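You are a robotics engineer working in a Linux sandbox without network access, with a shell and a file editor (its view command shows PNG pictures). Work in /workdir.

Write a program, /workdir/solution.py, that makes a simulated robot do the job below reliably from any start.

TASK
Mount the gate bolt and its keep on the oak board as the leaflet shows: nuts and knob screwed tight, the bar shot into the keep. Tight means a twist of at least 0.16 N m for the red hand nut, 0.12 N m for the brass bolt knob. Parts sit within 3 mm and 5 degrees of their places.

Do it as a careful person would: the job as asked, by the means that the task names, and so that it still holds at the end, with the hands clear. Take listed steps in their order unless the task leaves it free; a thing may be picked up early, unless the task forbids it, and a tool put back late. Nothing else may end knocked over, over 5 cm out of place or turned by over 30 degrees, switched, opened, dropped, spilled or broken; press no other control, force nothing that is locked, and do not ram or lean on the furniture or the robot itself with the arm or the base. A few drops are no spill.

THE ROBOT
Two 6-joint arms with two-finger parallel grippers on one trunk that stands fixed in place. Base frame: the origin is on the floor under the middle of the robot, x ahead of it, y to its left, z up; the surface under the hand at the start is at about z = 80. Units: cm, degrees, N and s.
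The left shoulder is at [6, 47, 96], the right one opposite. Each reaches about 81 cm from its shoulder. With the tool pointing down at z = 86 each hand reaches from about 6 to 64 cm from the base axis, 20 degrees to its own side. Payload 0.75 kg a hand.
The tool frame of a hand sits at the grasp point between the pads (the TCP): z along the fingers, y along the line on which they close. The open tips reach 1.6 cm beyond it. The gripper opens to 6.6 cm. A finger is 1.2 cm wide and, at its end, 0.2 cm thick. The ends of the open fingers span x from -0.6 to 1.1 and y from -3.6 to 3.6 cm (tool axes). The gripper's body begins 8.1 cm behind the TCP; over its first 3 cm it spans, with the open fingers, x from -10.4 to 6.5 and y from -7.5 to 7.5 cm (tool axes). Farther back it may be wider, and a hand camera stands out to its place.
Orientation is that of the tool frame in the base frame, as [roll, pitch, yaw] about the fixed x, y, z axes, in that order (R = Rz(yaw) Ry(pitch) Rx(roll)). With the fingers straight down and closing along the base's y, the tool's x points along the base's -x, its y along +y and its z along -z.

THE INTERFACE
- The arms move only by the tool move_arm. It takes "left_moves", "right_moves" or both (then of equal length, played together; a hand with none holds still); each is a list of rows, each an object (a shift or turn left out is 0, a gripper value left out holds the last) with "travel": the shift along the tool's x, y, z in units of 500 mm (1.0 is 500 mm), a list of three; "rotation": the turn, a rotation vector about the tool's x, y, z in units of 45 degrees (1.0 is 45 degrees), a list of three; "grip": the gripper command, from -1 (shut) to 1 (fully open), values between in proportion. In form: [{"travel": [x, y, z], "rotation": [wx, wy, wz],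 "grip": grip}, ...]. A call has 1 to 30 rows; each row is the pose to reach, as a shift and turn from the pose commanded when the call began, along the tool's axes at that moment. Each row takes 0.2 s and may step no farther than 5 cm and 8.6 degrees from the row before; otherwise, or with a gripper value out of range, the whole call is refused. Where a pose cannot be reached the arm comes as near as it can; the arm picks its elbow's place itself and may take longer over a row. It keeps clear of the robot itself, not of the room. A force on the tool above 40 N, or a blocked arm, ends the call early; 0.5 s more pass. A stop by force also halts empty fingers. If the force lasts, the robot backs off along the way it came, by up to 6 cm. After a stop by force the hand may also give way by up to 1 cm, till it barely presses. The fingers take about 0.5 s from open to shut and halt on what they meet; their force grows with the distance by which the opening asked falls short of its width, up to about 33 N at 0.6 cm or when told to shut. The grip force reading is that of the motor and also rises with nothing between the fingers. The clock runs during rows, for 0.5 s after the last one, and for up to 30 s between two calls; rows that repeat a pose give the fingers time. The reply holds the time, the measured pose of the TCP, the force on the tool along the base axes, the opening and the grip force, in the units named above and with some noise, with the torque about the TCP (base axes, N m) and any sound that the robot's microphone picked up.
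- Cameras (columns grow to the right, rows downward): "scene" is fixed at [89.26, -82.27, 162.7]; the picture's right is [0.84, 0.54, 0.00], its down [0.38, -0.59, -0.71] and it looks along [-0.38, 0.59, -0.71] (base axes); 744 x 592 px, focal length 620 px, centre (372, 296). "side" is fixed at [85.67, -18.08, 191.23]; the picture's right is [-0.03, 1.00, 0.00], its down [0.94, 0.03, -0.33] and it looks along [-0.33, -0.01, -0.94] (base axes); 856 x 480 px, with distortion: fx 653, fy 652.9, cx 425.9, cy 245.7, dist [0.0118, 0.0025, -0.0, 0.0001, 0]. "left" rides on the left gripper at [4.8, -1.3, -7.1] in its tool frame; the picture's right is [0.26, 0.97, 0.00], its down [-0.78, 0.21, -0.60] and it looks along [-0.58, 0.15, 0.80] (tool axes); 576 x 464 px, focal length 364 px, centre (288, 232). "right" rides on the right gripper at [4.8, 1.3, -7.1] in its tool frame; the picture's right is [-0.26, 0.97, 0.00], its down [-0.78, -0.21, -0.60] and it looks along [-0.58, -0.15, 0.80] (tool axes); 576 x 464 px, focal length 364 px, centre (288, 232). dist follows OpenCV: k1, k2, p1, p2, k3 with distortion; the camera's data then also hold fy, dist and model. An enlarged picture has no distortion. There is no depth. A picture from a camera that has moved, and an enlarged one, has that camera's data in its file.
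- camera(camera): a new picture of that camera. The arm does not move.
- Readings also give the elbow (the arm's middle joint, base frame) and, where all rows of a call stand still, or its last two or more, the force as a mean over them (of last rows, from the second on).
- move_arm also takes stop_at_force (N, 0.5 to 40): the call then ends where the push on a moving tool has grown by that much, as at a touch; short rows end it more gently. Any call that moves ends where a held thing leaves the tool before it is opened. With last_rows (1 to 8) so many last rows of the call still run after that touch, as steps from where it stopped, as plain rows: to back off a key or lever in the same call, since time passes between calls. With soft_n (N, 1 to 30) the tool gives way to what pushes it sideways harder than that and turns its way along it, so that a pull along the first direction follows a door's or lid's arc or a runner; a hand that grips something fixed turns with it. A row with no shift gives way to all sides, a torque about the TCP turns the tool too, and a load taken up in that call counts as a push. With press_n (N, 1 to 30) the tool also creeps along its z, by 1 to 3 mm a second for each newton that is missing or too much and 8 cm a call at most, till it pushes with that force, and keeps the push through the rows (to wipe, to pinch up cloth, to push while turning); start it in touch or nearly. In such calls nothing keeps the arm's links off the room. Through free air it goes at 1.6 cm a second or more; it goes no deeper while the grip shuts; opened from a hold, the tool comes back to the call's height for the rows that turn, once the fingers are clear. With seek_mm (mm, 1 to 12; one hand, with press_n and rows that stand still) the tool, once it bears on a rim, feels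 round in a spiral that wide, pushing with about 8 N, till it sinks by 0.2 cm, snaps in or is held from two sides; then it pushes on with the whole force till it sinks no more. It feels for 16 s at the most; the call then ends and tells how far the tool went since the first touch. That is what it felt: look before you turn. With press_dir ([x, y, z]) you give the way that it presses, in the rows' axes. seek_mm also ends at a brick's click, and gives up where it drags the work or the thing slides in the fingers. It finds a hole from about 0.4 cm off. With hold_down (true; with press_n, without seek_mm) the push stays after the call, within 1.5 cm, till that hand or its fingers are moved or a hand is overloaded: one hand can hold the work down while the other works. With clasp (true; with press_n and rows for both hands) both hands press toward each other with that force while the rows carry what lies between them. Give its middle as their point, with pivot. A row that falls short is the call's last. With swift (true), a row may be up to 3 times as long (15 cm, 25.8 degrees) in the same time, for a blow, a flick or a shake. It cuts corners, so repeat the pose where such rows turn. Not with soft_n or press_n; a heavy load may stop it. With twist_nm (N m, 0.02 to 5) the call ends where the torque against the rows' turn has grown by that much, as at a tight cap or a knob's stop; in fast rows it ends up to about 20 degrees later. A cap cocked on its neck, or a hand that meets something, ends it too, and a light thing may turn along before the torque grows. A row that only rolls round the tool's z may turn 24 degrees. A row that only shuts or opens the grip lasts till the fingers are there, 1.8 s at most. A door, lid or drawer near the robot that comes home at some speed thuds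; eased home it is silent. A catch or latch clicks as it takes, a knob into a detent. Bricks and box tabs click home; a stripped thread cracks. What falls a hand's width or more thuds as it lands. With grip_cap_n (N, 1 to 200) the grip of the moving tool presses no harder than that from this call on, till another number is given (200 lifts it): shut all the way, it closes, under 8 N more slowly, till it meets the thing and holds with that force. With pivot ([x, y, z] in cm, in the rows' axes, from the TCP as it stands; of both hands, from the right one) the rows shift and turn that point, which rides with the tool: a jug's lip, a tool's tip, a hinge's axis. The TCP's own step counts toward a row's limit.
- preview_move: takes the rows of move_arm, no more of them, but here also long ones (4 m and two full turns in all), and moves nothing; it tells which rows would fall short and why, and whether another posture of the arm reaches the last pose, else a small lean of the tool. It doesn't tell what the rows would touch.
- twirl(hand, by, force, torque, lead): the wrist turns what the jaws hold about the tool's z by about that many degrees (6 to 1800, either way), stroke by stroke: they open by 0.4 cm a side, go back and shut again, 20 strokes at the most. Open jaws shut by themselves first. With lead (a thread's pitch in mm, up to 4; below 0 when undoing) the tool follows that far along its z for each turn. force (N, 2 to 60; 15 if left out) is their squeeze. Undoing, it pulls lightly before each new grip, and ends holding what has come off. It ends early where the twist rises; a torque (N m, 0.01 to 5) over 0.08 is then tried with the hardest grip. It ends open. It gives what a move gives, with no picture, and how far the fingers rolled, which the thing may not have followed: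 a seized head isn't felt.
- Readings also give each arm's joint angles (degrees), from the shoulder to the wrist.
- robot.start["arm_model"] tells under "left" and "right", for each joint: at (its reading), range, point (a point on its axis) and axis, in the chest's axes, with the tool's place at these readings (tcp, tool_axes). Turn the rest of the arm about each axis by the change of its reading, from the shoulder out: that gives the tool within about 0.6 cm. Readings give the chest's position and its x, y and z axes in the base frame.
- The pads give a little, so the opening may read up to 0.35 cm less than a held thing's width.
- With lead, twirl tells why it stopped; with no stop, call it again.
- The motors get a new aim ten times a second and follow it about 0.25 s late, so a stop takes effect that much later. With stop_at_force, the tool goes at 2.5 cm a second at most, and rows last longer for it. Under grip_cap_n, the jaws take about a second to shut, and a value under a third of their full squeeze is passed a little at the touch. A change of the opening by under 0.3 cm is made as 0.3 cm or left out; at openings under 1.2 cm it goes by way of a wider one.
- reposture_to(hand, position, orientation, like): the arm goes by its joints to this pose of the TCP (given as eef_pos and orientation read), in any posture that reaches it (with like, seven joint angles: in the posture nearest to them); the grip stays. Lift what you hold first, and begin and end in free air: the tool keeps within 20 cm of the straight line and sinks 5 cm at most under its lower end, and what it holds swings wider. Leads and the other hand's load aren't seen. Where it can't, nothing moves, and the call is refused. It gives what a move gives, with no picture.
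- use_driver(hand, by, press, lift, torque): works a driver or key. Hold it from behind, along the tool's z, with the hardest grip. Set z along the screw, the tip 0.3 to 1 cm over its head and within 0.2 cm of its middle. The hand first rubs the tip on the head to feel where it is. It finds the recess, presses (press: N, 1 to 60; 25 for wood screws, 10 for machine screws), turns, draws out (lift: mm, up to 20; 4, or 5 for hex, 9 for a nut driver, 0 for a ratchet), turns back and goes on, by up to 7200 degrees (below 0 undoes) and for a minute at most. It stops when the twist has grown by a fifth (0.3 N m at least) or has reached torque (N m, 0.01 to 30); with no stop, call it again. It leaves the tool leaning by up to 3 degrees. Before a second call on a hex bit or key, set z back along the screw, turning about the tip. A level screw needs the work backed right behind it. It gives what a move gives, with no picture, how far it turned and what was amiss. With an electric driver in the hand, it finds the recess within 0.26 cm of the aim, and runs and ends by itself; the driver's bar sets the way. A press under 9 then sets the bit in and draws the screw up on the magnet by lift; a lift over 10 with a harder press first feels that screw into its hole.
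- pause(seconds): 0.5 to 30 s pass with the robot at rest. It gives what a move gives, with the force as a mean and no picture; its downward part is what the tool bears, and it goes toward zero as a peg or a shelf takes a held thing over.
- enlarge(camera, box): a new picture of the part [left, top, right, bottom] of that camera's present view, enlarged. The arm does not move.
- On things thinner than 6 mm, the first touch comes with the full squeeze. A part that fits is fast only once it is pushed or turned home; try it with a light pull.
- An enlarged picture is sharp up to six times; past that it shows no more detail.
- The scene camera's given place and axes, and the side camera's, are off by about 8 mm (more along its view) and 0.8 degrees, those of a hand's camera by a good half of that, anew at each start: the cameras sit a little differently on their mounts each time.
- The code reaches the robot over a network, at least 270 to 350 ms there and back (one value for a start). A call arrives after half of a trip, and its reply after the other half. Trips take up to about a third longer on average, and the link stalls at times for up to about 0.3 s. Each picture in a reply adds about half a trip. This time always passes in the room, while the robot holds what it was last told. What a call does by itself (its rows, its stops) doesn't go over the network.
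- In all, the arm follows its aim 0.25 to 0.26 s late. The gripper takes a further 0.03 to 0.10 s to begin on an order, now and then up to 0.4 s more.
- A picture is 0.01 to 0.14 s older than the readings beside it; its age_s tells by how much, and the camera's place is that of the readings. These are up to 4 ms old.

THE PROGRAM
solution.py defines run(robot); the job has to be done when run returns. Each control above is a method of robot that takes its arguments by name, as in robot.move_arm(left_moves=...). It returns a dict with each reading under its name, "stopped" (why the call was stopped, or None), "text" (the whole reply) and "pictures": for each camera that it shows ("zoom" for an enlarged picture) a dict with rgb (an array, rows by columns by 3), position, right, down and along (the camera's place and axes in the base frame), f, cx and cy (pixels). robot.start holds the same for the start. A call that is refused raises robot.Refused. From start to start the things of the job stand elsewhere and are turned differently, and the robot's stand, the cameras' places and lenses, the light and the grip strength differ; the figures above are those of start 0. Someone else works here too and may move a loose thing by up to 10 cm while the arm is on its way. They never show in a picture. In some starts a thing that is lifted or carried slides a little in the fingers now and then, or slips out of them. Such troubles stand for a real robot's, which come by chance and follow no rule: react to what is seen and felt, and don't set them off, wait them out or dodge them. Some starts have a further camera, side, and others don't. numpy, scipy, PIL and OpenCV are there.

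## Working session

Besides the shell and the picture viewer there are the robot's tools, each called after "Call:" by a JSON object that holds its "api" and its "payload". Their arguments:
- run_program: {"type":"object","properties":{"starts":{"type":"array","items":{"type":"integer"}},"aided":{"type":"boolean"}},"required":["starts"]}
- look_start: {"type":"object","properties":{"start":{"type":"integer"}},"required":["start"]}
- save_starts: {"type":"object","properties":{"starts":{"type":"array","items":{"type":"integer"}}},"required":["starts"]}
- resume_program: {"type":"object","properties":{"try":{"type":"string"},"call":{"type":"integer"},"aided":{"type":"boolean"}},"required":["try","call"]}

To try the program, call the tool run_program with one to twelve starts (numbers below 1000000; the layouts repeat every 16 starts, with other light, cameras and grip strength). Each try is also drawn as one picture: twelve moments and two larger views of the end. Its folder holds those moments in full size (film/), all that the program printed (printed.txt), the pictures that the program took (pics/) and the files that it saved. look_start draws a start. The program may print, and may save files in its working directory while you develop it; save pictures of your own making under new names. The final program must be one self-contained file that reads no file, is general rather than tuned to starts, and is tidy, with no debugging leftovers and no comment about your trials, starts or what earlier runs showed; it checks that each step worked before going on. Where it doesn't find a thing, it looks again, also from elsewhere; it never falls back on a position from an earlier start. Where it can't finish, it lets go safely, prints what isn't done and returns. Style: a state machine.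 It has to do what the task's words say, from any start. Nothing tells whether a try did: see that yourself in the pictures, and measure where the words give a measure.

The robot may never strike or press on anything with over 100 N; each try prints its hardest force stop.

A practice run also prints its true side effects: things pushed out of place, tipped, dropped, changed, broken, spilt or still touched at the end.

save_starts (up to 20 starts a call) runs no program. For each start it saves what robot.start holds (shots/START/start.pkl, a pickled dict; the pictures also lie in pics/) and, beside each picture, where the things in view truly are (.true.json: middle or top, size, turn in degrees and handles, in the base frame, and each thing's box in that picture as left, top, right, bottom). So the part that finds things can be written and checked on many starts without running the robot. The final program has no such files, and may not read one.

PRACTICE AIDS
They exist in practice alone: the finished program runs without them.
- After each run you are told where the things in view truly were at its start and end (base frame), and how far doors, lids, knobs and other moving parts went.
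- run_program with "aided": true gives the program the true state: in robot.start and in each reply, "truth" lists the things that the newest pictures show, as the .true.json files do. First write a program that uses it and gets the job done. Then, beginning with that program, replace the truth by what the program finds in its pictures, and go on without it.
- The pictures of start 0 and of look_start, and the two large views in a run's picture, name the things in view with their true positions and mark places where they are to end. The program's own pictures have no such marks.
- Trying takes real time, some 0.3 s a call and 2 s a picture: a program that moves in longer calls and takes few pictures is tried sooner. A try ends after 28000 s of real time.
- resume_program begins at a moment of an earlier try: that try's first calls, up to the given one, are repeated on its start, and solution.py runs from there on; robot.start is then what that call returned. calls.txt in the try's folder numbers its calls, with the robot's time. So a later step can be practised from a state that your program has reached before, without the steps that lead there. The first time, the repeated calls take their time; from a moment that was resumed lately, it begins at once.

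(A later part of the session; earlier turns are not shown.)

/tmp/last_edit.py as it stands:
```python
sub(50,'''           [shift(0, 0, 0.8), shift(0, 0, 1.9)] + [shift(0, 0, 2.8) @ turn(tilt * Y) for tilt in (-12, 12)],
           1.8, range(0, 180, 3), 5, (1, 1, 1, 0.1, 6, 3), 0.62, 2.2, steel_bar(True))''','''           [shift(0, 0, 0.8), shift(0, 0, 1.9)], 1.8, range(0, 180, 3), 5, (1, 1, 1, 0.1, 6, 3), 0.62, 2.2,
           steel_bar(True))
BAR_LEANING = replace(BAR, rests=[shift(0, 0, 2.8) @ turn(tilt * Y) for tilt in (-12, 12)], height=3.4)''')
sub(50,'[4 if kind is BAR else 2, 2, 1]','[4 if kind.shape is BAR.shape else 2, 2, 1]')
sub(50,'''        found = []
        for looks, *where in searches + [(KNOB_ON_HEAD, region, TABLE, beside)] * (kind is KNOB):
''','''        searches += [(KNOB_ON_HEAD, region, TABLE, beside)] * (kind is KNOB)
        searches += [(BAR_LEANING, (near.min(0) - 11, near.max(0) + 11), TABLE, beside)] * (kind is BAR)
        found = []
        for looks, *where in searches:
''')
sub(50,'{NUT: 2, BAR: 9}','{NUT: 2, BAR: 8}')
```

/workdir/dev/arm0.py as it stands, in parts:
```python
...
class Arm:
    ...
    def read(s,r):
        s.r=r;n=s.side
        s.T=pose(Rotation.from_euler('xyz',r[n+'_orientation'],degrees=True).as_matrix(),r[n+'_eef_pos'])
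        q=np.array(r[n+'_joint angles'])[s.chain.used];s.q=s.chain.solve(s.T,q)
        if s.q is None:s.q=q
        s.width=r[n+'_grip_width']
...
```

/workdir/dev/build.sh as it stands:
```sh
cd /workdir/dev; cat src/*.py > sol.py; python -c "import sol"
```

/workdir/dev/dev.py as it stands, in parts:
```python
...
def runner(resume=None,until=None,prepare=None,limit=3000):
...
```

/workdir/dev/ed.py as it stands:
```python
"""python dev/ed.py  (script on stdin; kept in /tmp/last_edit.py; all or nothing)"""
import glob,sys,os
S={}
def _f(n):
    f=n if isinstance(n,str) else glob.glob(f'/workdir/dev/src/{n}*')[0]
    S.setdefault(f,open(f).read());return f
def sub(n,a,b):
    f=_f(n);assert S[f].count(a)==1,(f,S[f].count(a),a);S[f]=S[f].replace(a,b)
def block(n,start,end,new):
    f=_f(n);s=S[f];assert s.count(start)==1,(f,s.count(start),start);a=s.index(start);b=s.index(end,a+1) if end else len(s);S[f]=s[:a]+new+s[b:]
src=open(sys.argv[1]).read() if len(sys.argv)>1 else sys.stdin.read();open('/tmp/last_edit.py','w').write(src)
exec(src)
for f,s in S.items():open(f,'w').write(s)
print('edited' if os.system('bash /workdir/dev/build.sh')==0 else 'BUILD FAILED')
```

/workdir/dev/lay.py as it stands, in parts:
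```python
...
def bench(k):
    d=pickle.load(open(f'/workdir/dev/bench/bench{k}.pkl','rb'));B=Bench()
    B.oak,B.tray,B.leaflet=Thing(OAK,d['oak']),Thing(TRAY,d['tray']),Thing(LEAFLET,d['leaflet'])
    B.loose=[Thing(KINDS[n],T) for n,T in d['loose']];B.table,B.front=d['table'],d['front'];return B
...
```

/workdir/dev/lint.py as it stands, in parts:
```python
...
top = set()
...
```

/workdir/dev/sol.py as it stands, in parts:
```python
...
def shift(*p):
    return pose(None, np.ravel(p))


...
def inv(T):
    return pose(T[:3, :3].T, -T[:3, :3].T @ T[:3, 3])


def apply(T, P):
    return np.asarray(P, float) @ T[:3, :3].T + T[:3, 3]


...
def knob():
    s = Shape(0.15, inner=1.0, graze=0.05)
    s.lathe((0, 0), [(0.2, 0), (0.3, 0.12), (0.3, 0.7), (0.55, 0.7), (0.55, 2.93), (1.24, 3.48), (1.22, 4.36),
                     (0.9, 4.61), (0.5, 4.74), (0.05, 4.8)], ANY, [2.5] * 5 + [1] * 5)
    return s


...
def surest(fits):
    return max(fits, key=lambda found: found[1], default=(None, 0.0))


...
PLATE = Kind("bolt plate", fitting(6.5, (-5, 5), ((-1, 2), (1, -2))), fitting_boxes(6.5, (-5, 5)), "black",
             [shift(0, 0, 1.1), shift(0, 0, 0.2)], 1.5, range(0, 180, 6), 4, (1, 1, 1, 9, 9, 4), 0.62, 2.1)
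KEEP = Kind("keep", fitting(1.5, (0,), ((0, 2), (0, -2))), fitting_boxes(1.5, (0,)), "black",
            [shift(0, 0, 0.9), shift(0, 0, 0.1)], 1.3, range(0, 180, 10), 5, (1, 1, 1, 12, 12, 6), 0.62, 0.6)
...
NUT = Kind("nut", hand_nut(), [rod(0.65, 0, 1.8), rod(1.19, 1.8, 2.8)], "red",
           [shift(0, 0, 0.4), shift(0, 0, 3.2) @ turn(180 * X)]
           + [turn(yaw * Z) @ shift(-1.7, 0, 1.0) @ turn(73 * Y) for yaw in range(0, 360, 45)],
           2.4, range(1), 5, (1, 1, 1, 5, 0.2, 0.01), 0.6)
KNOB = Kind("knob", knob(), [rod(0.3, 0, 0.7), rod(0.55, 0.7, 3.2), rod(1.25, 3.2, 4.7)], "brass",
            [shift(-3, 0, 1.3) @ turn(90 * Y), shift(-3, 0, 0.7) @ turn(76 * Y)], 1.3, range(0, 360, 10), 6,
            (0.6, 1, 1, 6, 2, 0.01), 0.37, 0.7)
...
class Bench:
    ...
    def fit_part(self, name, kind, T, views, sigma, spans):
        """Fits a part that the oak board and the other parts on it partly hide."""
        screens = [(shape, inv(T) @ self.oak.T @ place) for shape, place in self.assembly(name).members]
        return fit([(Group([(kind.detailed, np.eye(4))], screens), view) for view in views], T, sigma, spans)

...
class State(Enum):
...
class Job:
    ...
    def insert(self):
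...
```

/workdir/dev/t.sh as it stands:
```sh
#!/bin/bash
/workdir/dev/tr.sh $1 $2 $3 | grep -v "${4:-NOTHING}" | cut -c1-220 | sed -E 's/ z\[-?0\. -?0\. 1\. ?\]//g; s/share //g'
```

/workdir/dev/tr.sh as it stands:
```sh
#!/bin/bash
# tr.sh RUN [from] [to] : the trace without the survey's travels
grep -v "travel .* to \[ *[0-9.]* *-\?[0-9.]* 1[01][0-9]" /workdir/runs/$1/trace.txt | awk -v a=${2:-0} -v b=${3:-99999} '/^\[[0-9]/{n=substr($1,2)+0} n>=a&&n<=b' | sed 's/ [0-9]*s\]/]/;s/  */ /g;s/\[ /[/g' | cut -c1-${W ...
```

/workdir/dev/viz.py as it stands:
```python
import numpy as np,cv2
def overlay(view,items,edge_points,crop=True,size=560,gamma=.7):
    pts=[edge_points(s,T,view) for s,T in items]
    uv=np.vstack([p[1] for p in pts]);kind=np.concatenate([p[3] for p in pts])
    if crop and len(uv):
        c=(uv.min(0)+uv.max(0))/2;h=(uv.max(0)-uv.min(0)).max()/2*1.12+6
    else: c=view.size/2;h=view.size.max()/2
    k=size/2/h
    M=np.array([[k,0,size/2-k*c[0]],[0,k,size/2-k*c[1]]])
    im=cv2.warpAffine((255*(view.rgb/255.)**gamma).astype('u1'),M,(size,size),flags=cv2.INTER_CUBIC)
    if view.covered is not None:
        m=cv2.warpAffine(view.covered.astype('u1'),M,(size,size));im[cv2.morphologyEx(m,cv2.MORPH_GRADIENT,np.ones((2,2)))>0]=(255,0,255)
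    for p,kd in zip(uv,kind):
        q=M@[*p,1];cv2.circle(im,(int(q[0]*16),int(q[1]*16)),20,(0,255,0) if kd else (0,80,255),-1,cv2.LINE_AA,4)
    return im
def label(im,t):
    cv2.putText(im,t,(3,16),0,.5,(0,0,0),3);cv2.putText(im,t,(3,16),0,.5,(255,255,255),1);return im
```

```bash
cd /workdir; python dev/ed.py <<'E'
sub(50,'''        if share > 0.8 * part.kind.sure:
            part.T = inv(self.oak.T) @ T
        return share
''','''        if part.kind is KNOB and share < 0.55:  # it may have slid along with the bar
            starts = (self.oak.T @ shift(x, 0, 0) @ part.T for x in np.linspace(-2, 2, 9))
            slid = surest(self.fit_part(name, KNOB, start, views, sigma, spans) for start in starts)
            T, share = slid if slid[1] > max(0.5, share) else (T, share)
        if share > 0.8 * part.kind.sure:
            part.T = inv(self.oak.T) @ T
            if part.kind in (NUT, KNOB):  # the thread holds it upright
                part.T = shift(apply(part.T, 2.5 * Z) - 2.5 * Z)
        return share
''')
sub(80,'''        if kind not in (PLATE, KEEP):
            return share > 0.5
''','''        if kind not in (PLATE, KEEP):
            part.T = found.T if share > 0.5 else part.T
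            return share > 0.5
''')
E
python dev/lint.py
```

```text
edited
```

```bash
cd /workdir; cat > solution.py <<'E'
import sys;sys.path.insert(0,'/workdir/dev')
from dev import *
def prep(job,R):
    job.doubted=job.bench.mounted.pop('knob');job.state=State.REVIEW;job.setbacks=1
run=runner(resume=('042_start79',1267),prepare=prep,limit=4200)
E
```

```text
(no output)
```

Call:
{"api": "resume_program", "payload": {"try": "042_start79", "call": 1267}}

```text
start 79: the program ran to its end; ended at 2655 s after 63 calls; force stops 0; side effects: none; picture: runs/043_start79/film.png
truly, at the start (base frame, cm): bolt plate middle [41.9, 28.5, 82.6], turned 41.0 degrees; bolt keep middle [32.7, 2.7, 81.9], turned -149.0 degrees; square steel bar middle [29.6, 30.6, 81.5], turned 72.0 degrees; red hand nut middle [40.5, 12.7, 82.3], turned -91.0 degrees; red hand nut middle [59.7, 11.4, 81.4], turned 92.0 degrees; red hand nut middle [43.5, 5.3, 82.3], turned -158.0 degrees; brass bolt knob middle [47.7, 20.1, 81.0], turned 1.0 degrees; oak sample board middle [40.0, -15.0, 82.4], turned -90.0 degrees; twenty-two millimetre spanner middle [53.8, -3.9, 80.4], turned -88.0 degrees; gate bolt parts board middle [35.6, 15.3, 80.9], turned -91.0 degrees; small padlock shackle middle [69.6, -13.2, 85.2], slid to 0.8 (shut 0.0, open 0.8); twenty-four millimetre spanner middle [54.6, -31.5, 80.5], turned 91.0 degrees; small padlock middle [69.6, -13.2, 81.6], turned 145.0 degrees; blue padlock shackle middle [62.5, 22.5, 80.6], slid to 0.95 (shut 0.0, open 0.9)
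truly, at the end (base frame, cm): bolt plate middle [39.0, -13.6, 84.6], turned -84.0 degrees; bolt keep middle [39.8, -22.3, 84.6], turned -85.0 degrees; square steel bar middle [39.2, -15.8, 84.5], turned 96.0 degrees; red hand nut middle [40.9, -12.5, 85.3], turned -32.0 degrees; red hand nut middle [37.9, -22.5, 85.3], turned -2.0 degrees; red hand nut middle [37.1, -14.8, 85.3], turned -130.0 degrees; brass bolt knob middle [39.2, -15.8, 86.9], turned 135.0 degrees; gate bolt parts board middle [35.6, 15.3, 80.9], turned -91.0 degrees; oak sample board middle [39.2, -15.6, 82.4], turned -84.0 degrees; gate bolt leaflet middle [37.2, -57.1, 93.3], turned -90.0 degrees
truly, parts that move: small padlock shackle slides from 0 (shut) to 8 (open) mm: 8 at the start, 8 to 8 on the way, 8 at the end; blue padlock shackle slides from 0 (shut) to 9 (open) mm: 9.5 at the start, 9.5 to 9.5 on the way, 9.5 at the end; big padlock shackle slides from 0 (shut) to 11 (open) mm: 10.5 at the start, 10.5 to 10.5 on the way, 10.5 at the end; vice jaw slides from 0 (shut) to 80 (open) mm: -0 at the start, -0 to -0 on the way, -0 at the end; vice screw bar turns from 0 (shut) to 200 (open) degrees: -0 at the start, -0 to -0 on the way, -0 at the end
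end 2655s todo 0 cpu 17 rss 113
```

```bash
cd /workdir; dev/t.sh 043_start79 1267 1340 | cut -c1-170 | grep -vE "travel|settle"
```

```text
[1267] ===== REVIEW knob cpu 2
[1272] sight_oak 0.57 d[0.04 -0.06 0.08] [0.12 0.16 0.16] [39.27 -15.64 83.61] yaw-84.2
[1272] sight_marks 0.57 [-0. -0.] 0.03 | 0.00 [-0. -0.] 0.00
[1272] refit knob 0.46 d[-0.43 0.05 -0.9 ] [-3.5 0.21 0.01] [0.99 -0.23 1.23] yaw0.0
[1272] is_in_place True
[1272] ===== PLAN knob cpu 5
[1272] ===== SCREW knob cpu 5
[1277] sight_oak 0.55 d[0.02 -0.05 -0.07] [0.93 -0.04 -0.1 ] [39.21 -15.67 83.57] yaw-84.2
[1277] refit knob 0.38 d[0.01 -0.08 -0.66] [0.05 0.07 0. ] [1.07 0.01 1.17] yaw0.0
[1284] close_in miss [0.11 0.06 0.17 0.1 -0.1 0.01] w2.38
[1285] STOP stopped in row 3 (right hand): the torque grew by the amount asked; the commanded pose is now the measured one
[1285] wind True 330 twist -0.210 q5 -166
[1287] ===== TIGHTEN knob cpu 7
[1292] sight_oak 0.61 d[-0. -0.01 -0. ] [0.59 0.2 -0.02] [39.2 -15.67 83.57] yaw-84.2
[1292] refit knob 0.74 d[0.08 -0.01 0.03] [-1.26 0. 0. ] [1.15 0.05 1.2 ] yaw0.0
[1303] close_in miss [-0.05 0.03 0.45 0.03 -0.09 0.04] w2.38
[1306] PRINT knob: done
[1306] ===== PLAN knob cpu 9
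[1306] ===== INSPECT knob cpu 9
[1311] sight_oak 0.62 d[-0.03 0.05 0.02] [-0.33 0.02 0.05] [39.25 -15.63 83.59] yaw-84.2
[1311] sight_marks 0.62 [-0. -0.] -0.00 | 0.62 [-0. 0.] -0.06
[1311] refit bolt plate 0.63 d[-0.01 -0.02 -0.04] [0.11 0. 0.06] [-2.01 -0.02 -0.04] yaw0.1
[1311] refit keep 0.68 d[-0. -0. -0.02] [0.19 0.01 -0.26] [6.7 -0. -0.02] yaw-0.3
[1311] refit nut 1 0.77 d[0.01 0.02 0.02] [0.1 -0. -0. ] [-2.99 2.01 0.32] yaw0.0
[1311] refit nut 2 0.82 d[0.04 -0.02 0.18] [0.13 -0.23 -0. ] [-0.97 -2.03 0.48] yaw0.0
[1311] refit nut 3 0.77 d[-0.01 0.01 0.05] [0.2 -0.23 -0. ] [6.68 -2. 0.35] yaw0.0
[1311] refit knob 0.69 d[0.08 -0.1 0.25] [1.22 -0.28 0. ] [1.21 -0.15 1.16] yaw0.0
[1311] ===== SLIDE knob cpu 12
[1315] sight_oak 0.66 d[0.02 0.02 -0.01] [0.27 -0.11 0.07] [39.28 -15.64 83.58] yaw-84.2
[1315] refit knob 0.77 d[0.02 0.05 0.11] [1.41 0.57 0. ] [1.26 -0.17 1.27] yaw0.0
[1318] close_in miss [0.01 0.09 0.02 0.27 -0.03 0.25] w2.41
[1325] ===== INSPECT knob cpu 14
[1329] sight_oak 0.65 d[0.01 -0.01 0.03] [-0.03 0.25 -0.03] [39.27 -15.65 83.6 ] yaw-84.2
[1329] sight_marks 0.65 [-0. -0.] 0.00 | 0.66 [-0. -0.] -0.02
[1329] refit bolt plate 0.60 d[-0. -0. -0.01] [-0.08 -0.03 0.04] [-2.01 -0.02 -0.05] yaw0.1
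[1329] refit keep 0.68 d[0.01 0. -0.02] [0.28 -0.31 -0.02] [6.71 -0. -0.04] z[-0.01 -0.01 1. ] yaw-0.3
[1329] refit nut 1 0.81 d[-0. -0.02 0.01] [-0. 0.02 -0. ] [-2.99 2. 0.33] yaw0.0
[1329] refit nut 2 0.82 d[-0.01 0.02 0.07] [0.6 -0.18 -0. ] [-0.99 -2.03 0.55] yaw0.0
[1329] refit nut 3 0.79 d[0. 0. 0.01] [0.09 -0.32 0. ] [6.66 -2.01 0.36] yaw0.0
[1329] refit knob 0.75 d[0.07 0.08 0.01] [1.11 -0.12 -0. ] [0.11 -0.14 1.28] yaw0.0
```

```bash
cd /workdir; for r in 041_start68 042_start81 042_start82 042_start89 042_start69 042_start75 043_start79; do echo -n "$r "; grep "refit knob" runs/$r/trace.txt | tail -1 | sed -E 's/.*share/share/' | cut -c1-110; done; ls -l --time-style=full-iso runs/043_start79/printed.txt solution.py | awk '{print $7,$9}'
```

```text
041_start68 share 0.80 d[0.01 0.01 0.01] [ 0.28  0.02 -0.  ] [0.01 0.05 1.23] z[-0.   -0.05  1.  ] yaw-0.0
042_start81 share 0.76 d[-0.02  0.02  0.01] [0.48 0.09 0.  ] [-0.01  0.04  1.23] z[ 0.   -0.04  1.  ] yaw0.0
042_start82 share 0.71 d[0.04 0.   0.01] [ 0.14 -0.31 -0.  ] [ 0.09 -0.02  1.25] z[ 0.   -0.04  1.  ] yaw-0.0
042_start89 share 0.67 d[-0.05 -0.03  0.  ] [-0.01 -0.06  0.  ] [ 0.01 -0.01  1.31] z[ 0.02 -0.05  1.  ] yaw0.1
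042_start69 share 0.72 d[0.03 0.04 0.  ] [ 0.28 -0.1   0.  ] [0.01 0.13 1.28] z[ 0.01 -0.06  1.  ] yaw0.0
042_start75 share 0.67 d[-0.05  0.02  0.03] [ 0.47  0.19 -0.  ] [-0.05  0.03  1.28] z[ 0.   -0.06  1.  ] yaw0.0
043_start79 share 0.75 d[0.07 0.08 0.01] [ 1.11 -0.12 -0.  ] [ 0.11 -0.14  1.28] z[0. 0. 1.] yaw0.0
02:37:10.126905091 runs/043_start79/printed.txt
01:47:50.215388949 solution.py
```

```bash
cd /workdir; python dev/ed.py <<'E'
sub(50,'''            if part.kind in (NUT, KNOB):  # the thread holds it upright
                part.T = shift(apply(part.T, 2.5 * Z) - 2.5 * Z)
''','')
sub(80,'abs(off) > 0.13 and','abs(off) > 0.1 and')
E
python dev/lint.py; cp dev/sol.py solution.py; cp -r dev/src dev/src_044; python -c "import ast;ast.parse(open('solution.py').read())"; head -40 solution.py; grep -nE "open\(|pickle|truth|import " solution.py
```

```text
edited
import contextlib
import functools
import itertools
from dataclasses import dataclass, replace
from enum import Enum, auto

import cv2
import numpy as np
from scipy.spatial.transform import Rotation

TABLE = 80.0
X, Y, Z = np.eye(3)


# ---------------------------------------------------------------- poses and pictures (cm, degrees)

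def rot(vector):
    return cv2.Rodrigues(np.radians(np.asarray(vector, float)))[0]


def rotvec(R):
    return np.degrees(Rotation.from_matrix(R).as_rotvec())


def unit(v):
    return v / (np.linalg.norm(v, axis=-1, keepdims=True) + 1e-12)


def angle(a, b):
    return np.degrees(np.arccos(np.clip(unit(a) @ unit(b), -1, 1)))


def angle_about(axis, a, b):
    return np.degrees(np.arctan2(axis @ np.cross(a, b), a @ b - (a @ axis) * (b @ axis)))


def swing(a, b):
    """The least turn that takes the direction a to b."""
    axis = np.cross(a, b)
    return rot(unit(axis if np.linalg.norm(axis) > 1e-6 else np.cross(a, [0.6, 0.8, 0.01])) * angle(a, b))
1:import contextlib
2:import functools
3:import itertools
4:from dataclasses import dataclass, replace
5:from enum import Enum, auto
7:import cv2
8:import numpy as np
9:from scipy.spatial.transform import Rotation
```

```bash
cd /workdir; python dev/ed.py <<'E'
sub(10,'import contextlib\n','''"""Mounts the gate bolt on the oak board: plate and keep, three hand nuts, the bar and its knob.

The parts are found, and followed in the fingers, by fitting their edges to the cameras' pictures. The state machine
is the class Job at the end. Any step whose check fails clears the hands, surveys the bench anew and goes on from
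what it then sees. On the oak board, x runs along the bar towards the keep and z is up from the board's top.
"""
import contextlib
''')
sub(80,'''    def advance(self):
''','''    @property
    def troubles(self):
        return Setback, self.hands.robot.Refused, np.linalg.LinAlgError

    def advance(self):
''')
sub(80,'except (Setback, self.hands.robot.Refused, np.linalg.LinAlgError) as setback:','except self.troubles as setback:')
sub(80,'''        except Setback as setback:
            print(f"could not''','''        except self.troubles as setback:
            print(f"could not''')
E
python dev/lint.py; cp dev/sol.py solution.py; rm -rf dev/src_044; cp -r dev/src dev/src_044; python -c "import solution; print(solution.run)"; rm -rf __pycache__
```

```text
edited
<function run at 0x7f68650b6f20>
```

Call:
{"api": "run_program", "payload": {"starts": [80,83,86,90,93,94,87,100,104,108]}}

```text
start 80: the program ran to its end; ended at 1850 s after 866 calls; force stops 0; side effects: none; picture: runs/044_start80/film.png
truly, at the start (base frame, cm): bolt plate middle [40.2, 26.5, 82.7], turned -90.0 degrees; bolt keep middle [30.4, 26.0, 81.9], turned 18.0 degrees; square steel bar middle [50.3, 22.1, 80.6], turned -74.0 degrees; red hand nut middle [32.4, 15.9, 82.3], turned 136.0 degrees; red hand nut middle [37.8, -1.9, 81.4], turned -179.0 degrees; red hand nut middle [43.6, 11.9, 82.3], turned 64.0 degrees; brass bolt knob middle [50.4, 9.4, 81.2], turned 22.0 degrees; oak sample board middle [40.0, -15.0, 82.4], turned -90.0 degrees; twenty-two millimetre spanner middle [53.8, -3.9, 80.4], turned -88.0 degrees; gate bolt parts board middle [37.2, 17.5, 80.9], turned -90.0 degrees; twenty-four millimetre spanner middle [54.6, -31.5, 80.5],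 turned 91.0 degrees; small padlock shackle middle [69.6, -13.2, 85.2], slid to 0.8 (shut 0.0, open 0.8); small padlock middle [69.6, -13.2, 81.6], turned 145.0 degrees; blue padlock shackle middle [62.5, 22.5, 80.6], slid to 0.95 (shut 0.0, open 0.9)
truly, at the end (base frame, cm): bolt plate middle [38.8, -12.6, 84.6], turned 87.0 degrees; bolt keep middle [38.3, -21.4, 84.6], turned -92.0 degrees; square steel bar middle [38.7, -14.6, 84.5], turned -93.0 degrees; red hand nut middle [36.7, -13.6, 85.3], turned -69.0 degrees; red hand nut middle [40.7, -11.8, 85.3], turned -102.0 degrees; red hand nut middle [36.3, -21.3, 85.3], turned 56.0 degrees; brass bolt knob middle [38.7, -14.6, 86.9], turned -18.0 degrees; gate bolt leaflet middle [37.7, -52.7, 93.3], turned -93.0 degrees; gate bolt parts board middle [37.2, 17.5, 80.9], turned -90.0 degrees; oak sample board middle [38.6, -14.7, 82.4], turned -93.0 degrees
truly, parts that move: small padlock shackle slides from 0 (shut) to 8 (open) mm: 8 at the start, 8 to 8 on the way, 8 at the end; blue padlock shackle slides from 0 (shut) to 9 (open) mm: 9.5 at the start, 9.5 to 9.5 on the way, 9.5 at the end; big padlock shackle slides from 0 (shut) to 11 (open) mm: 10.5 at the start, 10.5 to 10.5 on the way, 10.5 at the end; vice jaw slides from 0 (shut) to 80 (open) mm: -0 at the start, -0 to -0 on the way, -0 at the end
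bolt plate: done
keep: done
nut 1: done
nut 2: done
nut 3: done
bar: done
knob: done

start 83: the program ran to its end; ended at 1114 s after 507 calls; force stops 0; side effects: none; picture: runs/044_start83/film.png
truly, at the start (base frame, cm): bolt plate middle [45.1, 22.9, 81.9], turned -162.0 degrees; bolt keep middle [46.7, -11.3, 81.6], turned 84.0 degrees; square steel bar middle [32.0, 12.5, 82.3], turned -90.0 degrees; red hand nut middle [42.0, 3.0, 82.3], turned -90.0 degrees; red hand nut middle [60.4, -14.6, 81.4], turned 97.0 degrees; red hand nut middle [27.5, 23.9, 81.4], turned -14.0 degrees; brass bolt knob middle [47.5, 7.1, 81.2], turned -119.0 degrees; oak sample board middle [40.0, -25.0, 82.4], turned -90.0 degrees; gate bolt parts board middle [37.0, 5.5, 80.9], turned -90.0 degrees; twenty-two millimetre spanner middle [53.8, -13.9, 80.4], turned -88.0 degrees; blue padlock shackle middle [62.5, 12.5, 80.6], slid to 0.95 (shut 0.0, open 0.9); blue padlock middle [66.3, 14.2, 80.9], turned -65.0 degrees; blue padlock key middle [68.2, 15.1, 80.9], turned -65.0 degrees; small padlock shackle middle [69.6, -23.2, 85.2], slid to 0.8 (shut 0.0, open 0.8); twenty-four millimetre spanner middle [54.6, -41.5, 80.5], turned 91.0 degrees; small padlock middle [69.6, -23.2, 81.6], turned 145.0 degrees
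truly, at the end (base frame, cm): bolt plate middle [40.4, -22.3, 84.6], turned 90.0 degrees; bolt keep middle [48.4, -17.0, 81.2], turned 91.0 degrees; square steel bar middle [32.0, 12.5, 82.3], turned -90.0 degrees; red hand nut middle [42.0, 3.0, 82.3], turned -90.0 degrees; red hand nut middle [60.4, -14.6, 81.4], turned 97.0 degrees; red hand nut middle [27.5, 23.9, 81.4], turned -14.0 degrees; brass bolt knob middle [47.5, 7.1, 81.2], turned -119.0 degrees; oak sample board middle [40.3, -24.3, 82.4], turned -90.0 degrees
truly, parts that move: blue padlock shackle slides from 0 (shut) to 9 (open) mm: 9.5 at the start, 9.5 to 9.5 on the way, 9.5 at the end; small padlock shackle slides from 0 (shut) to 8 (open) mm: 8 at the start, 8 to 8 on the way, 8 at the end; vice jaw slides from 0 (shut) to 80 (open) mm: -0 at the start, -0 to -0 on the way, -0 at the end; vice screw bar turns from 0 (shut) to 200 (open) degrees: -0 at the start, -0 to -0 on the way, -0 at the end; green padlock shackle slides from 0 (shut) to 8 (open) mm: 8 at the start, 8 to 8 on the way, 8 at the end; big padlock shackle slides from 0 (shut) to 11 (open) mm: 10.5 at the start, 10.5 to 10.5 on the way, 10.5 at the end
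bolt plate, pick: the left arm stopped in row 7 (left hand): the held thing left the tool; the commanded pose is now the measured one
bolt plate: done
keep, seat: the right arm stopped in row 7 (right hand): the held thing left the tool; the commanded pose is now the measured one
keep, plan: the keep is not found
keep, plan: the keep is not found
keep, plan: the keep is not found
keep, plan: the keep is not found
keep, plan: the keep is not found
keep, plan: the keep is not found
keep, plan: the keep is not found
not done: keep, nut 1, nut 2, nut 3, bar, knob

start 86: the program ran to its end; ended at 3433 s after 1709 calls; force stops 0; side effects: gb board was pushed out of place; picture: runs/044_start86/film.png
truly, at the start (base frame, cm): bolt plate middle [46.0, 28.7, 82.4], turned 21.0 degrees; bolt keep middle [34.0, 2.9, 81.9], turned -33.0 degrees; square steel bar middle [35.8, 20.8, 82.3], turned -87.0 degrees; red hand nut middle [40.5, 9.9, 82.3], turned 57.0 degrees; red hand nut middle [59.2, 15.1, 81.4], turned 137.0 degrees; red hand nut middle [53.4, -1.0, 81.4], turned 12.0 degrees; brass bolt knob middle [55.1, 8.6, 81.2], turned 84.0 degrees; gate bolt parts board middle [41.1, 14.1, 80.9], turned -87.0 degrees; oak sample board middle [45.0, -15.0, 82.4], turned -90.0 degrees; blue padlock shackle middle [67.5, 22.5, 80.6], slid to 0.95 (shut 0.0, open 0.9); blue padlock middle [71.3, 24.2, 80.9], turned -65.0 degrees; blue padlock key middle [73.2, 25.1, 80.9], turned -65.0 degrees; twenty-two millimetre spanner middle [58.8, -3.9, 80.4], turned -88.0 degrees
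truly, at the end (base frame, cm): bolt plate middle [40.5, -22.3, 84.6], turned 121.0 degrees; bolt keep middle [45.2, -29.6, 84.6], turned 122.0 degrees; square steel bar middle [40.2, -21.8, 84.5], turned 122.0 degrees; red hand nut middle [41.7, -20.3, 85.3], turned -72.0 degrees; red hand nut middle [39.4, -24.2, 85.3], turned -119.0 degrees; red hand nut middle [43.5, -30.7, 85.3], turned 58.0 degrees; brass bolt knob middle [55.1, 8.6, 81.2], turned 84.0 degrees; oak sample board middle [41.6, -23.9, 82.4], turned -58.0 degrees; gate bolt parts board middle [41.1, 14.0, 80.9], turned -87.0 degrees
truly, parts that move: blue padlock shackle slides from 0 (shut) to 9 (open) mm: 9.5 at the start, 9.5 to 9.5 on the way, 9.5 at the end; small padlock shackle slides from 0 (shut) to 8 (open) mm: 8 at the start, 8 to 8 on the way, 8 at the end; vice jaw slides from 0 (shut) to 80 (open) mm: -0 at the start, -0 to -0 on the way, -0 at the end; vice screw bar turns from 0 (shut) to 200 (open) degrees: -0 at the start, -0 to -0 on the way, -0 at the end; green padlock shackle slides from 0 (shut) to 8 (open) mm: 8 at the start, 8 to 8 on the way, 8 at the end; big padlock shackle slides from 0 (shut) to 11 (open) mm: 10.5 at the start, 10.5 to 10.5 on the way, 10.5 at the end
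bolt plate: done
keep: done
nut 1: done
nut 2: done
nut 3: done
bar, insert: the left arm cannot reach that far
bar, shoot: the bar does not go home
bar, shoot: the bar does not go home
bar, shoot: the bar does not go home
bar, shoot: the bar does not go home
bar, shoot: the bar does not go home
bar, shoot: the bar does not go home
bar, shoot: the bar does not go home
not done: bar, knob

start 90: the program ran to its end; ended at 2157 s after 1108 calls; force stops 0; side effects: none; picture: runs/044_start90/film.png
truly, at the start (base frame, cm): bolt plate middle [36.2, 30.9, 82.2], turned 27.0 degrees; bolt keep middle [50.1, 3.2, 81.5], turned -113.0 degrees; square steel bar middle [27.0, 22.5, 82.3], turned -90.0 degrees; red hand nut middle [37.7, 11.6, 82.3], turned 109.0 degrees; red hand nut middle [54.1, 14.8, 81.4], turned 117.0 degrees; red hand nut middle [22.6, 25.8, 81.4], turned -85.0 degrees; brass bolt knob middle [44.3, 9.0, 81.2], turned 147.0 degrees; oak sample board middle [35.0, -15.0, 82.4], turned -90.0 degrees; gate bolt parts board middle [32.0, 15.5, 80.9], turned -90.0 degrees; twenty-two millimetre spanner middle [52.3, -0.9, 80.4], turned -92.0 degrees; blue padlock shackle middle [57.5, 22.5, 80.6], slid to 0.95 (shut 0.0, open 0.9); small padlock shackle middle [64.6, -13.2, 85.2], slid to 0.8 (shut 0.0, open 0.8); blue padlock middle [61.3, 24.2, 80.9], turned -65.0 degrees; twenty-four millimetre spanner middle [49.6, -31.5, 80.5], turned 91.0 degrees; small padlock middle [64.6, -13.2, 81.6], turned 145.0 degrees; blue padlock key middle [63.2, 25.1, 80.9], turned -65.0 degrees
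truly, at the end (base frame, cm): bolt plate middle [33.1, -13.6, 84.6], turned 91.0 degrees; bolt keep middle [33.3, -22.4, 84.6], turned -89.0 degrees; square steel bar middle [33.2, -15.6, 84.5], turned 91.0 degrees; red hand nut middle [35.1, -12.6, 85.3], turned -69.0 degrees; red hand nut middle [31.3, -22.4, 85.3], turned -79.0 degrees; red hand nut middle [31.1, -14.7, 85.3], turned 121.0 degrees; brass bolt knob middle [33.2, -15.6, 86.9], turned 158.0 degrees; gate bolt leaflet middle [32.7, -52.5, 93.3], turned -94.0 degrees; oak sample board middle [33.2, -15.7, 82.4], turned -89.0 degrees; gate bolt parts board middle [32.0, 15.5, 80.9], turned -90.0 degrees
truly, parts that move: blue padlock shackle slides from 0 (shut) to 9 (open) mm: 9.5 at the start, 9.5 to 9.5 on the way, 9.5 at the end; small padlock shackle slides from 0 (shut) to 8 (open) mm: 8 at the start, 8 to 8 on the way, 8 at the end; big padlock shackle slides from 0 (shut) to 11 (open) mm: 10.5 at the start, 10.5 to 10.5 on the way, 10.5 at the end; vice jaw slides from 0 (shut) to 80 (open) mm: -0 at the start, -0 to -0 on the way, -0 at the end
bolt plate: done
keep: done
nut 1: done
nut 2: done
nut 3: done
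bar: done
knob: done

start 93: the program ran to its end; ended at 1808 s after 851 calls; force stops 0; side effects: none; picture: runs/044_start93/film.png
truly, at the start (base frame, cm): bolt plate middle [50.6, 18.9, 82.4], turned 95.0 degrees; bolt keep middle [37.0, -7.2, 81.9], turned -136.0 degrees; square steel bar middle [35.6, 22.6, 81.5], turned 68.0 degrees; red hand nut middle [42.6, 6.5, 82.3], turned 7.0 degrees; red hand nut middle [42.6, -9.1, 82.3], turned 89.0 degrees; red hand nut middle [30.8, -1.8, 81.4], turned -3.0 degrees; brass bolt knob middle [34.5, 4.5, 81.2], turned 20.0 degrees; oak sample board middle [45.0, -25.0, 82.4], turned -90.0 degrees; gate bolt parts board middle [44.0, 7.3, 80.9], turned -90.0 degrees; twenty-two millimetre spanner middle [58.8, -13.9, 80.4], turned -88.0 degrees
truly, at the end (base frame, cm): bolt plate middle [44.1, -22.8, 84.6], turned -92.0 degrees; bolt keep middle [43.9, -31.5, 84.6], turned -91.0 degrees; square steel bar middle [44.1, -24.8, 84.5], turned -92.0 degrees; red hand nut middle [41.8, -31.4, 85.3], turned -157.0 degrees; red hand nut middle [42.1, -23.7, 85.3], turned -104.0 degrees; red hand nut middle [46.1, -21.9, 85.3], turned 125.0 degrees; brass bolt knob middle [44.1, -24.8, 86.9], turned -59.0 degrees; oak sample board middle [44.0, -24.8, 82.4], turned -92.0 degrees
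truly, parts that move: blue padlock shackle slides from 0 (shut) to 9 (open) mm: 9.5 at the start, 9.5 to 9.5 on the way, 9.5 at the end; small padlock shackle slides from 0 (shut) to 8 (open) mm: 8 at the start, 8 to 8 on the way, 8 at the end; vice jaw slides from 0 (shut) to 80 (open) mm: -0 at the start, -0 to -0 on the way, -0 at the end; vice screw bar turns from 0 (shut) to 200 (open) degrees: -0 at the start, -0 to -0 on the way, -0 at the end; green padlock shackle slides from 0 (shut) to 8 (open) mm: 8 at the start, 8 to 8 on the way, 8 at the end; big padlock shackle slides from 0 (shut) to 11 (open) mm: 10.5 at the start, 10.5 to 10.5 on the way, 10.5 at the end
bolt plate, seat: the right arm stopped in row 5 (right hand): the held thing left the tool; the commanded pose is now the measured one
bolt plate: done
keep: done
nut 1: done
nut 2: done
nut 3: done
bar: done
knob: done

start 94: the program ran to its end; ended at 1920 s after 893 calls; force stops 0; side effects: none; picture: runs/044_start94/film.png
truly, at the start (base frame, cm): bolt plate middle [48.4, 21.7, 81.8], turned 152.0 degrees; bolt keep middle [58.1, -13.1, 81.4], turned -35.0 degrees; square steel bar middle [49.6, 1.9, 81.5], turned 91.0 degrees; red hand nut middle [42.8, 1.3, 82.3], turned -112.0 degrees; red hand nut middle [36.9, 12.6, 82.3], turned 26.0 degrees; red hand nut middle [58.6, -1.6, 81.4], turned -147.0 degrees; brass bolt knob middle [32.0, -9.3, 81.4], turned -178.0 degrees; oak sample board middle [45.0, -30.0, 82.4], turned -90.0 degrees; gate bolt parts board middle [41.2, 4.1, 80.9], turned -89.0 degrees; twenty-two millimetre spanner middle [60.5, -18.1, 80.4], turned -90.0 degrees
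truly, at the end (base frame, cm): bolt plate middle [43.5, -28.1, 84.6], turned 96.0 degrees; bolt keep middle [44.4, -36.8, 84.6], turned -84.0 degrees; square steel bar middle [43.7, -30.1, 84.5], turned -84.0 degrees; red hand nut middle [45.4, -26.9, 85.3], turned -19.0 degrees; red hand nut middle [41.7, -29.3, 85.3], turned -34.0 degrees; red hand nut middle [42.4, -37.0, 85.3], turned 46.0 degrees; brass bolt knob middle [43.7, -30.1, 86.9], turned 140.0 degrees; oak sample board middle [43.8, -30.1, 82.4], turned -84.0 degrees
truly, parts that move: blue padlock shackle slides from 0 (shut) to 9 (open) mm: 9.5 at the start, 9.5 to 9.5 on the way, 9.5 at the end; small padlock shackle slides from 0 (shut) to 8 (open) mm: 8 at the start, 8 to 8 on the way, 8 at the end; vice jaw slides from 0 (shut) to 80 (open) mm: -0 at the start, -0 to -0 on the way, -0 at the end; vice screw bar turns from 0 (shut) to 200 (open) degrees: -0 at the start, -0 to -0 on the way, -0 at the end; big padlock shackle slides from 0 (shut) to 11 (open) mm: 10.5 at the start, 10.5 to 10.5 on the way, 10.5 at the end
bolt plate: done
keep: done
nut 1: done
nut 2: done
nut 3: done
bar: done
knob: done

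start 87: the program ran to its end; ended at 2567 s after 1208 calls; force stops 0; side effects: none; picture: runs/044_start87/film.png
truly, at the start (base frame, cm): bolt plate middle [35.0, 29.5, 82.7], turned -90.0 degrees; bolt keep middle [23.6, 8.0, 81.9], turned 7.0 degrees; square steel bar middle [25.2, 35.8, 81.5], turned -109.0 degrees; red hand nut middle [34.6, 17.3, 82.3], turned -102.0 degrees; red hand nut middle [47.6, 30.1, 81.4], turned -139.0 degrees; red hand nut middle [43.7, 23.4, 81.4], turned -146.0 degrees; brass bolt knob middle [22.8, -1.8, 81.2], turned -64.0 degrees; oak sample board middle [35.0, -10.0, 82.4], turned -90.0 degrees; gate bolt parts board middle [32.0, 20.5, 80.9], turned -90.0 degrees; twenty-two millimetre spanner middle [48.8, 1.1, 80.4], turned -88.0 degrees; twenty-four millimetre spanner middle [49.6, -26.5, 80.5], turned 91.0 degrees; blue padlock shackle middle [57.5, 27.5, 80.6], slid to 0.95 (shut 0.0, open 0.9); small padlock shackle middle [64.6, -8.2, 85.2], slid to 0.8 (shut 0.0, open 0.8); small padlock middle [64.6, -8.2, 81.6], turned 145.0 degrees; blue padlock middle [61.3, 29.2, 80.9], turned -65.0 degrees; blue padlock key middle [63.2, 30.1, 80.9], turned -65.0 degrees
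truly, at the end (base frame, cm): bolt plate middle [35.2, -9.3, 84.6], turned -89.0 degrees; bolt keep middle [35.2, -17.9, 84.6], turned -90.0 degrees; square steel bar middle [36.4, 8.6, 81.5], turned 180.0 degrees; red hand nut middle [37.1, -8.2, 85.3], turned -58.0 degrees; red hand nut middle [33.2, -17.9, 85.3], turned -76.0 degrees; red hand nut middle [33.2, -10.2, 85.3], turned 144.0 degrees; brass bolt knob middle [22.8, -1.8, 81.2], turned -64.0 degrees; gate bolt leaflet middle [35.1, -49.3, 93.3], turned -99.0 degrees; gate bolt parts board middle [32.1, 20.5, 80.9], turned -90.0 degrees; oak sample board middle [35.2, -11.2, 82.4], turned -89.0 degrees
truly, parts that move: blue padlock shackle slides from 0 (shut) to 9 (open) mm: 9.5 at the start, 9.5 to 9.5 on the way, 9.5 at the end; small padlock shackle slides from 0 (shut) to 8 (open) mm: 8 at the start, 8 to 8 on the way, 8 at the end; big padlock shackle slides from 0 (shut) to 11 (open) mm: 10.5 at the start, 10.5 to 10.5 on the way, 10.5 at the end; vice jaw slides from 0 (shut) to 80 (open) mm: -0 at the start, -0 to -0 on the way, -0 at the end
bolt plate: done
keep: done
nut 1: done
nut 2: done
nut 3: done
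bar, insert: the fixed camera does not show the oak board
bar, insert: the fixed camera does not show the oak board
bar, insert: the fixed camera does not show the oak board
bar, insert: the fixed camera does not show the oak board
bar, insert: the fixed camera does not show the oak board
bar, insert: the fixed camera does not show the oak board
bar, insert: the fixed camera does not show the oak board
bar, insert: the fixed camera does not show the oak board
not done: bar, knob

start 100: the program ran to its end; ended at 1976 s after 916 calls; force stops 0; side effects: none; picture: runs/044_start100/film.png
truly, at the start (base frame, cm): bolt plate middle [54.4, 12.5, 81.5], turned -111.0 degrees; bolt keep middle [54.6, -18.8, 81.0], turned -85.0 degrees; square steel bar middle [30.4, 9.0, 80.6], turned 94.0 degrees; red hand nut middle [45.2, -1.3, 82.3], turned -47.0 degrees; red hand nut middle [31.2, -7.7, 81.4], turned 12.0 degrees; red hand nut middle [53.8, -0.7, 81.4], turned 85.0 degrees; brass bolt knob middle [32.3, -13.4, 81.2], turned 23.0 degrees; oak sample board middle [45.0, -30.0, 82.4], turned -90.0 degrees; gate bolt parts board middle [42.0, 0.5, 80.9], turned -90.0 degrees; twenty-two millimetre spanner middle [58.8, -18.9, 80.4], turned -88.0 degrees; twenty-four millimetre spanner middle [59.6, -46.5, 80.5], turned 91.0 degrees; small padlock shackle middle [74.6, -28.2, 85.2], slid to 0.8 (shut 0.0, open 0.8); small padlock middle [74.6, -28.2, 81.6], turned 145.0 degrees
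truly, at the end (base frame, cm): bolt plate middle [44.1, -27.6, 84.6], turned -89.0 degrees; bolt keep middle [44.1, -36.4, 84.6], turned 90.0 degrees; square steel bar middle [44.1, -29.8, 84.5], turned 90.0 degrees; red hand nut middle [42.1, -28.7, 85.3], turned -167.0 degrees; red hand nut middle [46.1, -26.6, 85.3], turned 134.0 degrees; red hand nut middle [42.1, -36.4, 85.3], turned -89.0 degrees; brass bolt knob middle [44.1, -29.8, 86.9], turned -10.0 degrees; oak sample board middle [44.1, -29.7, 82.4], turned -90.0 degrees
truly, parts that move: small padlock shackle slides from 0 (shut) to 8 (open) mm: 8 at the start, 8 to 8 on the way, 8 at the end; blue padlock shackle slides from 0 (shut) to 9 (open) mm: 9.5 at the start, 9.5 to 9.5 on the way, 9.5 at the end; vice jaw slides from 0 (shut) to 80 (open) mm: -0 at the start, -0 to -0 on the way, -0 at the end; vice screw bar turns from 0 (shut) to 200 (open) degrees: -0 at the start, -0 to -0 on the way, -0 at the end; big padlock shackle slides from 0 (shut) to 11 (open) mm: 10.5 at the start, 10.5 to 10.5 on the way, 10.5 at the end
bolt plate: done
keep: done
nut 1: done
nut 2, pick: the nut is not where it was
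nut 2: done
nut 3: done
bar: done
knob: done

start 104: the program ran to its end; ended at 2308 s after 1078 calls; force stops 0; side effects: none; picture: runs/044_start104/film.png
truly, at the start (base frame, cm): bolt plate middle [56.2, 22.5, 82.0], turned 32.0 degrees; bolt keep middle [39.1, -16.8, 81.0], turned 44.0 degrees; square steel bar middle [39.3, 13.7, 81.8], turned 55.0 degrees; red hand nut middle [52.8, 10.3, 82.3], turned -126.0 degrees; red hand nut middle [53.4, -11.6, 81.4], turned -100.0 degrees; red hand nut middle [59.9, -22.8, 81.4], turned -132.0 degrees; brass bolt knob middle [36.5, -1.3, 81.2], turned 115.0 degrees; gate bolt parts board middle [47.5, 6.3, 80.9], turned -89.0 degrees; oak sample board middle [50.0, -25.0, 82.4], turned -90.0 degrees
truly, at the end (base frame, cm): bolt plate middle [47.7, -25.3, 84.6], turned 92.0 degrees; bolt keep middle [48.1, -34.0, 84.6], turned 92.0 degrees; square steel bar middle [47.8, -27.4, 84.5], turned -88.0 degrees; red hand nut middle [46.1, -34.1, 85.3], turned -147.0 degrees; red hand nut middle [49.7, -24.3, 85.3], turned 169.0 degrees; red hand nut middle [45.8, -26.4, 85.3], turned -103.0 degrees; brass bolt knob middle [47.8, -27.4, 86.9], turned -83.0 degrees
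truly, parts that move: blue padlock shackle slides from 0 (shut) to 9 (open) mm: 9.5 at the start, 9.5 to 9.5 on the way, 9.5 at the end; vice jaw slides from 0 (shut) to 80 (open) mm: -0 at the start, -0 to -0 on the way, -0 at the end; vice screw bar turns from 0 (shut) to 200 (open) degrees: -0 at the start, -0 to -0 on the way, -0 at the end; small padlock shackle slides from 0 (shut) to 8 (open) mm: 8 at the start, 8 to 8 on the way, 8 at the end; big padlock shackle slides from 0 (shut) to 11 (open) mm: 10.5 at the start, 10.5 to 10.5 on the way, 10.5 at the end
bolt plate: done
keep, seat: the right arm stopped in row 5 (right hand): the held thing left the tool; the commanded pose is now the measured one
keep, pick: the right arm stopped in row 7 (right hand): the held thing left the tool; the commanded pose is now the measured one
keep, pick: the keep is not where it was
keep: done
nut 1: done
nut 2: done
nut 3: done
bar, plan: the bar is out of reach
bar: done
knob: done

start 108: the program ran to its end; ended at 935 s after 462 calls; force stops 0; side effects: none; picture: runs/044_start108/film.png
truly, at the start (base frame, cm): bolt plate middle [54.4, 22.5, 81.5], turned -76.0 degrees; bolt keep middle [34.7, -4.7, 81.0], turned -179.0 degrees; square steel bar middle [53.7, 3.3, 80.6], turned 92.0 degrees; red hand nut middle [40.8, 22.4, 82.3], turned -77.0 degrees; red hand nut middle [31.7, 30.5, 81.4], turned 176.0 degrees; red hand nut middle [39.3, 27.1, 82.3], turned 121.0 degrees; brass bolt knob middle [31.5, 17.7, 81.2], turned -169.0 degrees; oak sample board middle [45.0, -10.0, 82.4], turned -90.0 degrees; gate bolt parts board middle [42.0, 20.5, 80.9], turned -90.0 degrees; twenty-two millimetre spanner middle [58.8, 1.1,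 80.4], turned -88.0 degrees; twenty-four millimetre spanner middle [59.6, -26.5, 80.5], turned 91.0 degrees; small padlock shackle middle [74.6, -8.2, 85.2], slid to 0.8 (shut 0.0, open 0.8); small padlock middle [74.6, -8.2, 81.6], turned 145.0 degrees; gate bolt leaflet middle [42.1, -44.0, 93.3], turned -94.0 degrees
truly, at the end (base frame, cm): 
truly, parts that move: small padlock shackle slides from 0 (shut) to 8 (open) mm: 8 at the start, 8 to 8 on the way, 8 at the end; big padlock shackle slides from 0 (shut) to 11 (open) mm: 10.5 at the start, 10.5 to 10.5 on the way, 10.5 at the end; blue padlock shackle slides from 0 (shut) to 9 (open) mm: 9.5 at the start, 9.5 to 9.5 on the way, 9.5 at the end; vice jaw slides from 0 (shut) to 80 (open) mm: -0 at the start, -0 to -0 on the way, -0 at the end
bolt plate: done
keep: done
nut 1, plan: the nut is out of reach
nut 1, plan: the nut is out of reach
nut 1, plan: the nut is out of reach
nut 1, survey: too little of the table is seen to check the arms against
nut 1, pick: the nut is not where it was
nut 1, plan: the nut is out of reach
nut 1, plan: the nut is out of reach
nut 1, survey: too little of the table is seen to check the arms against
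not done: nut 1, nut 2, nut 3, bar, knob
```

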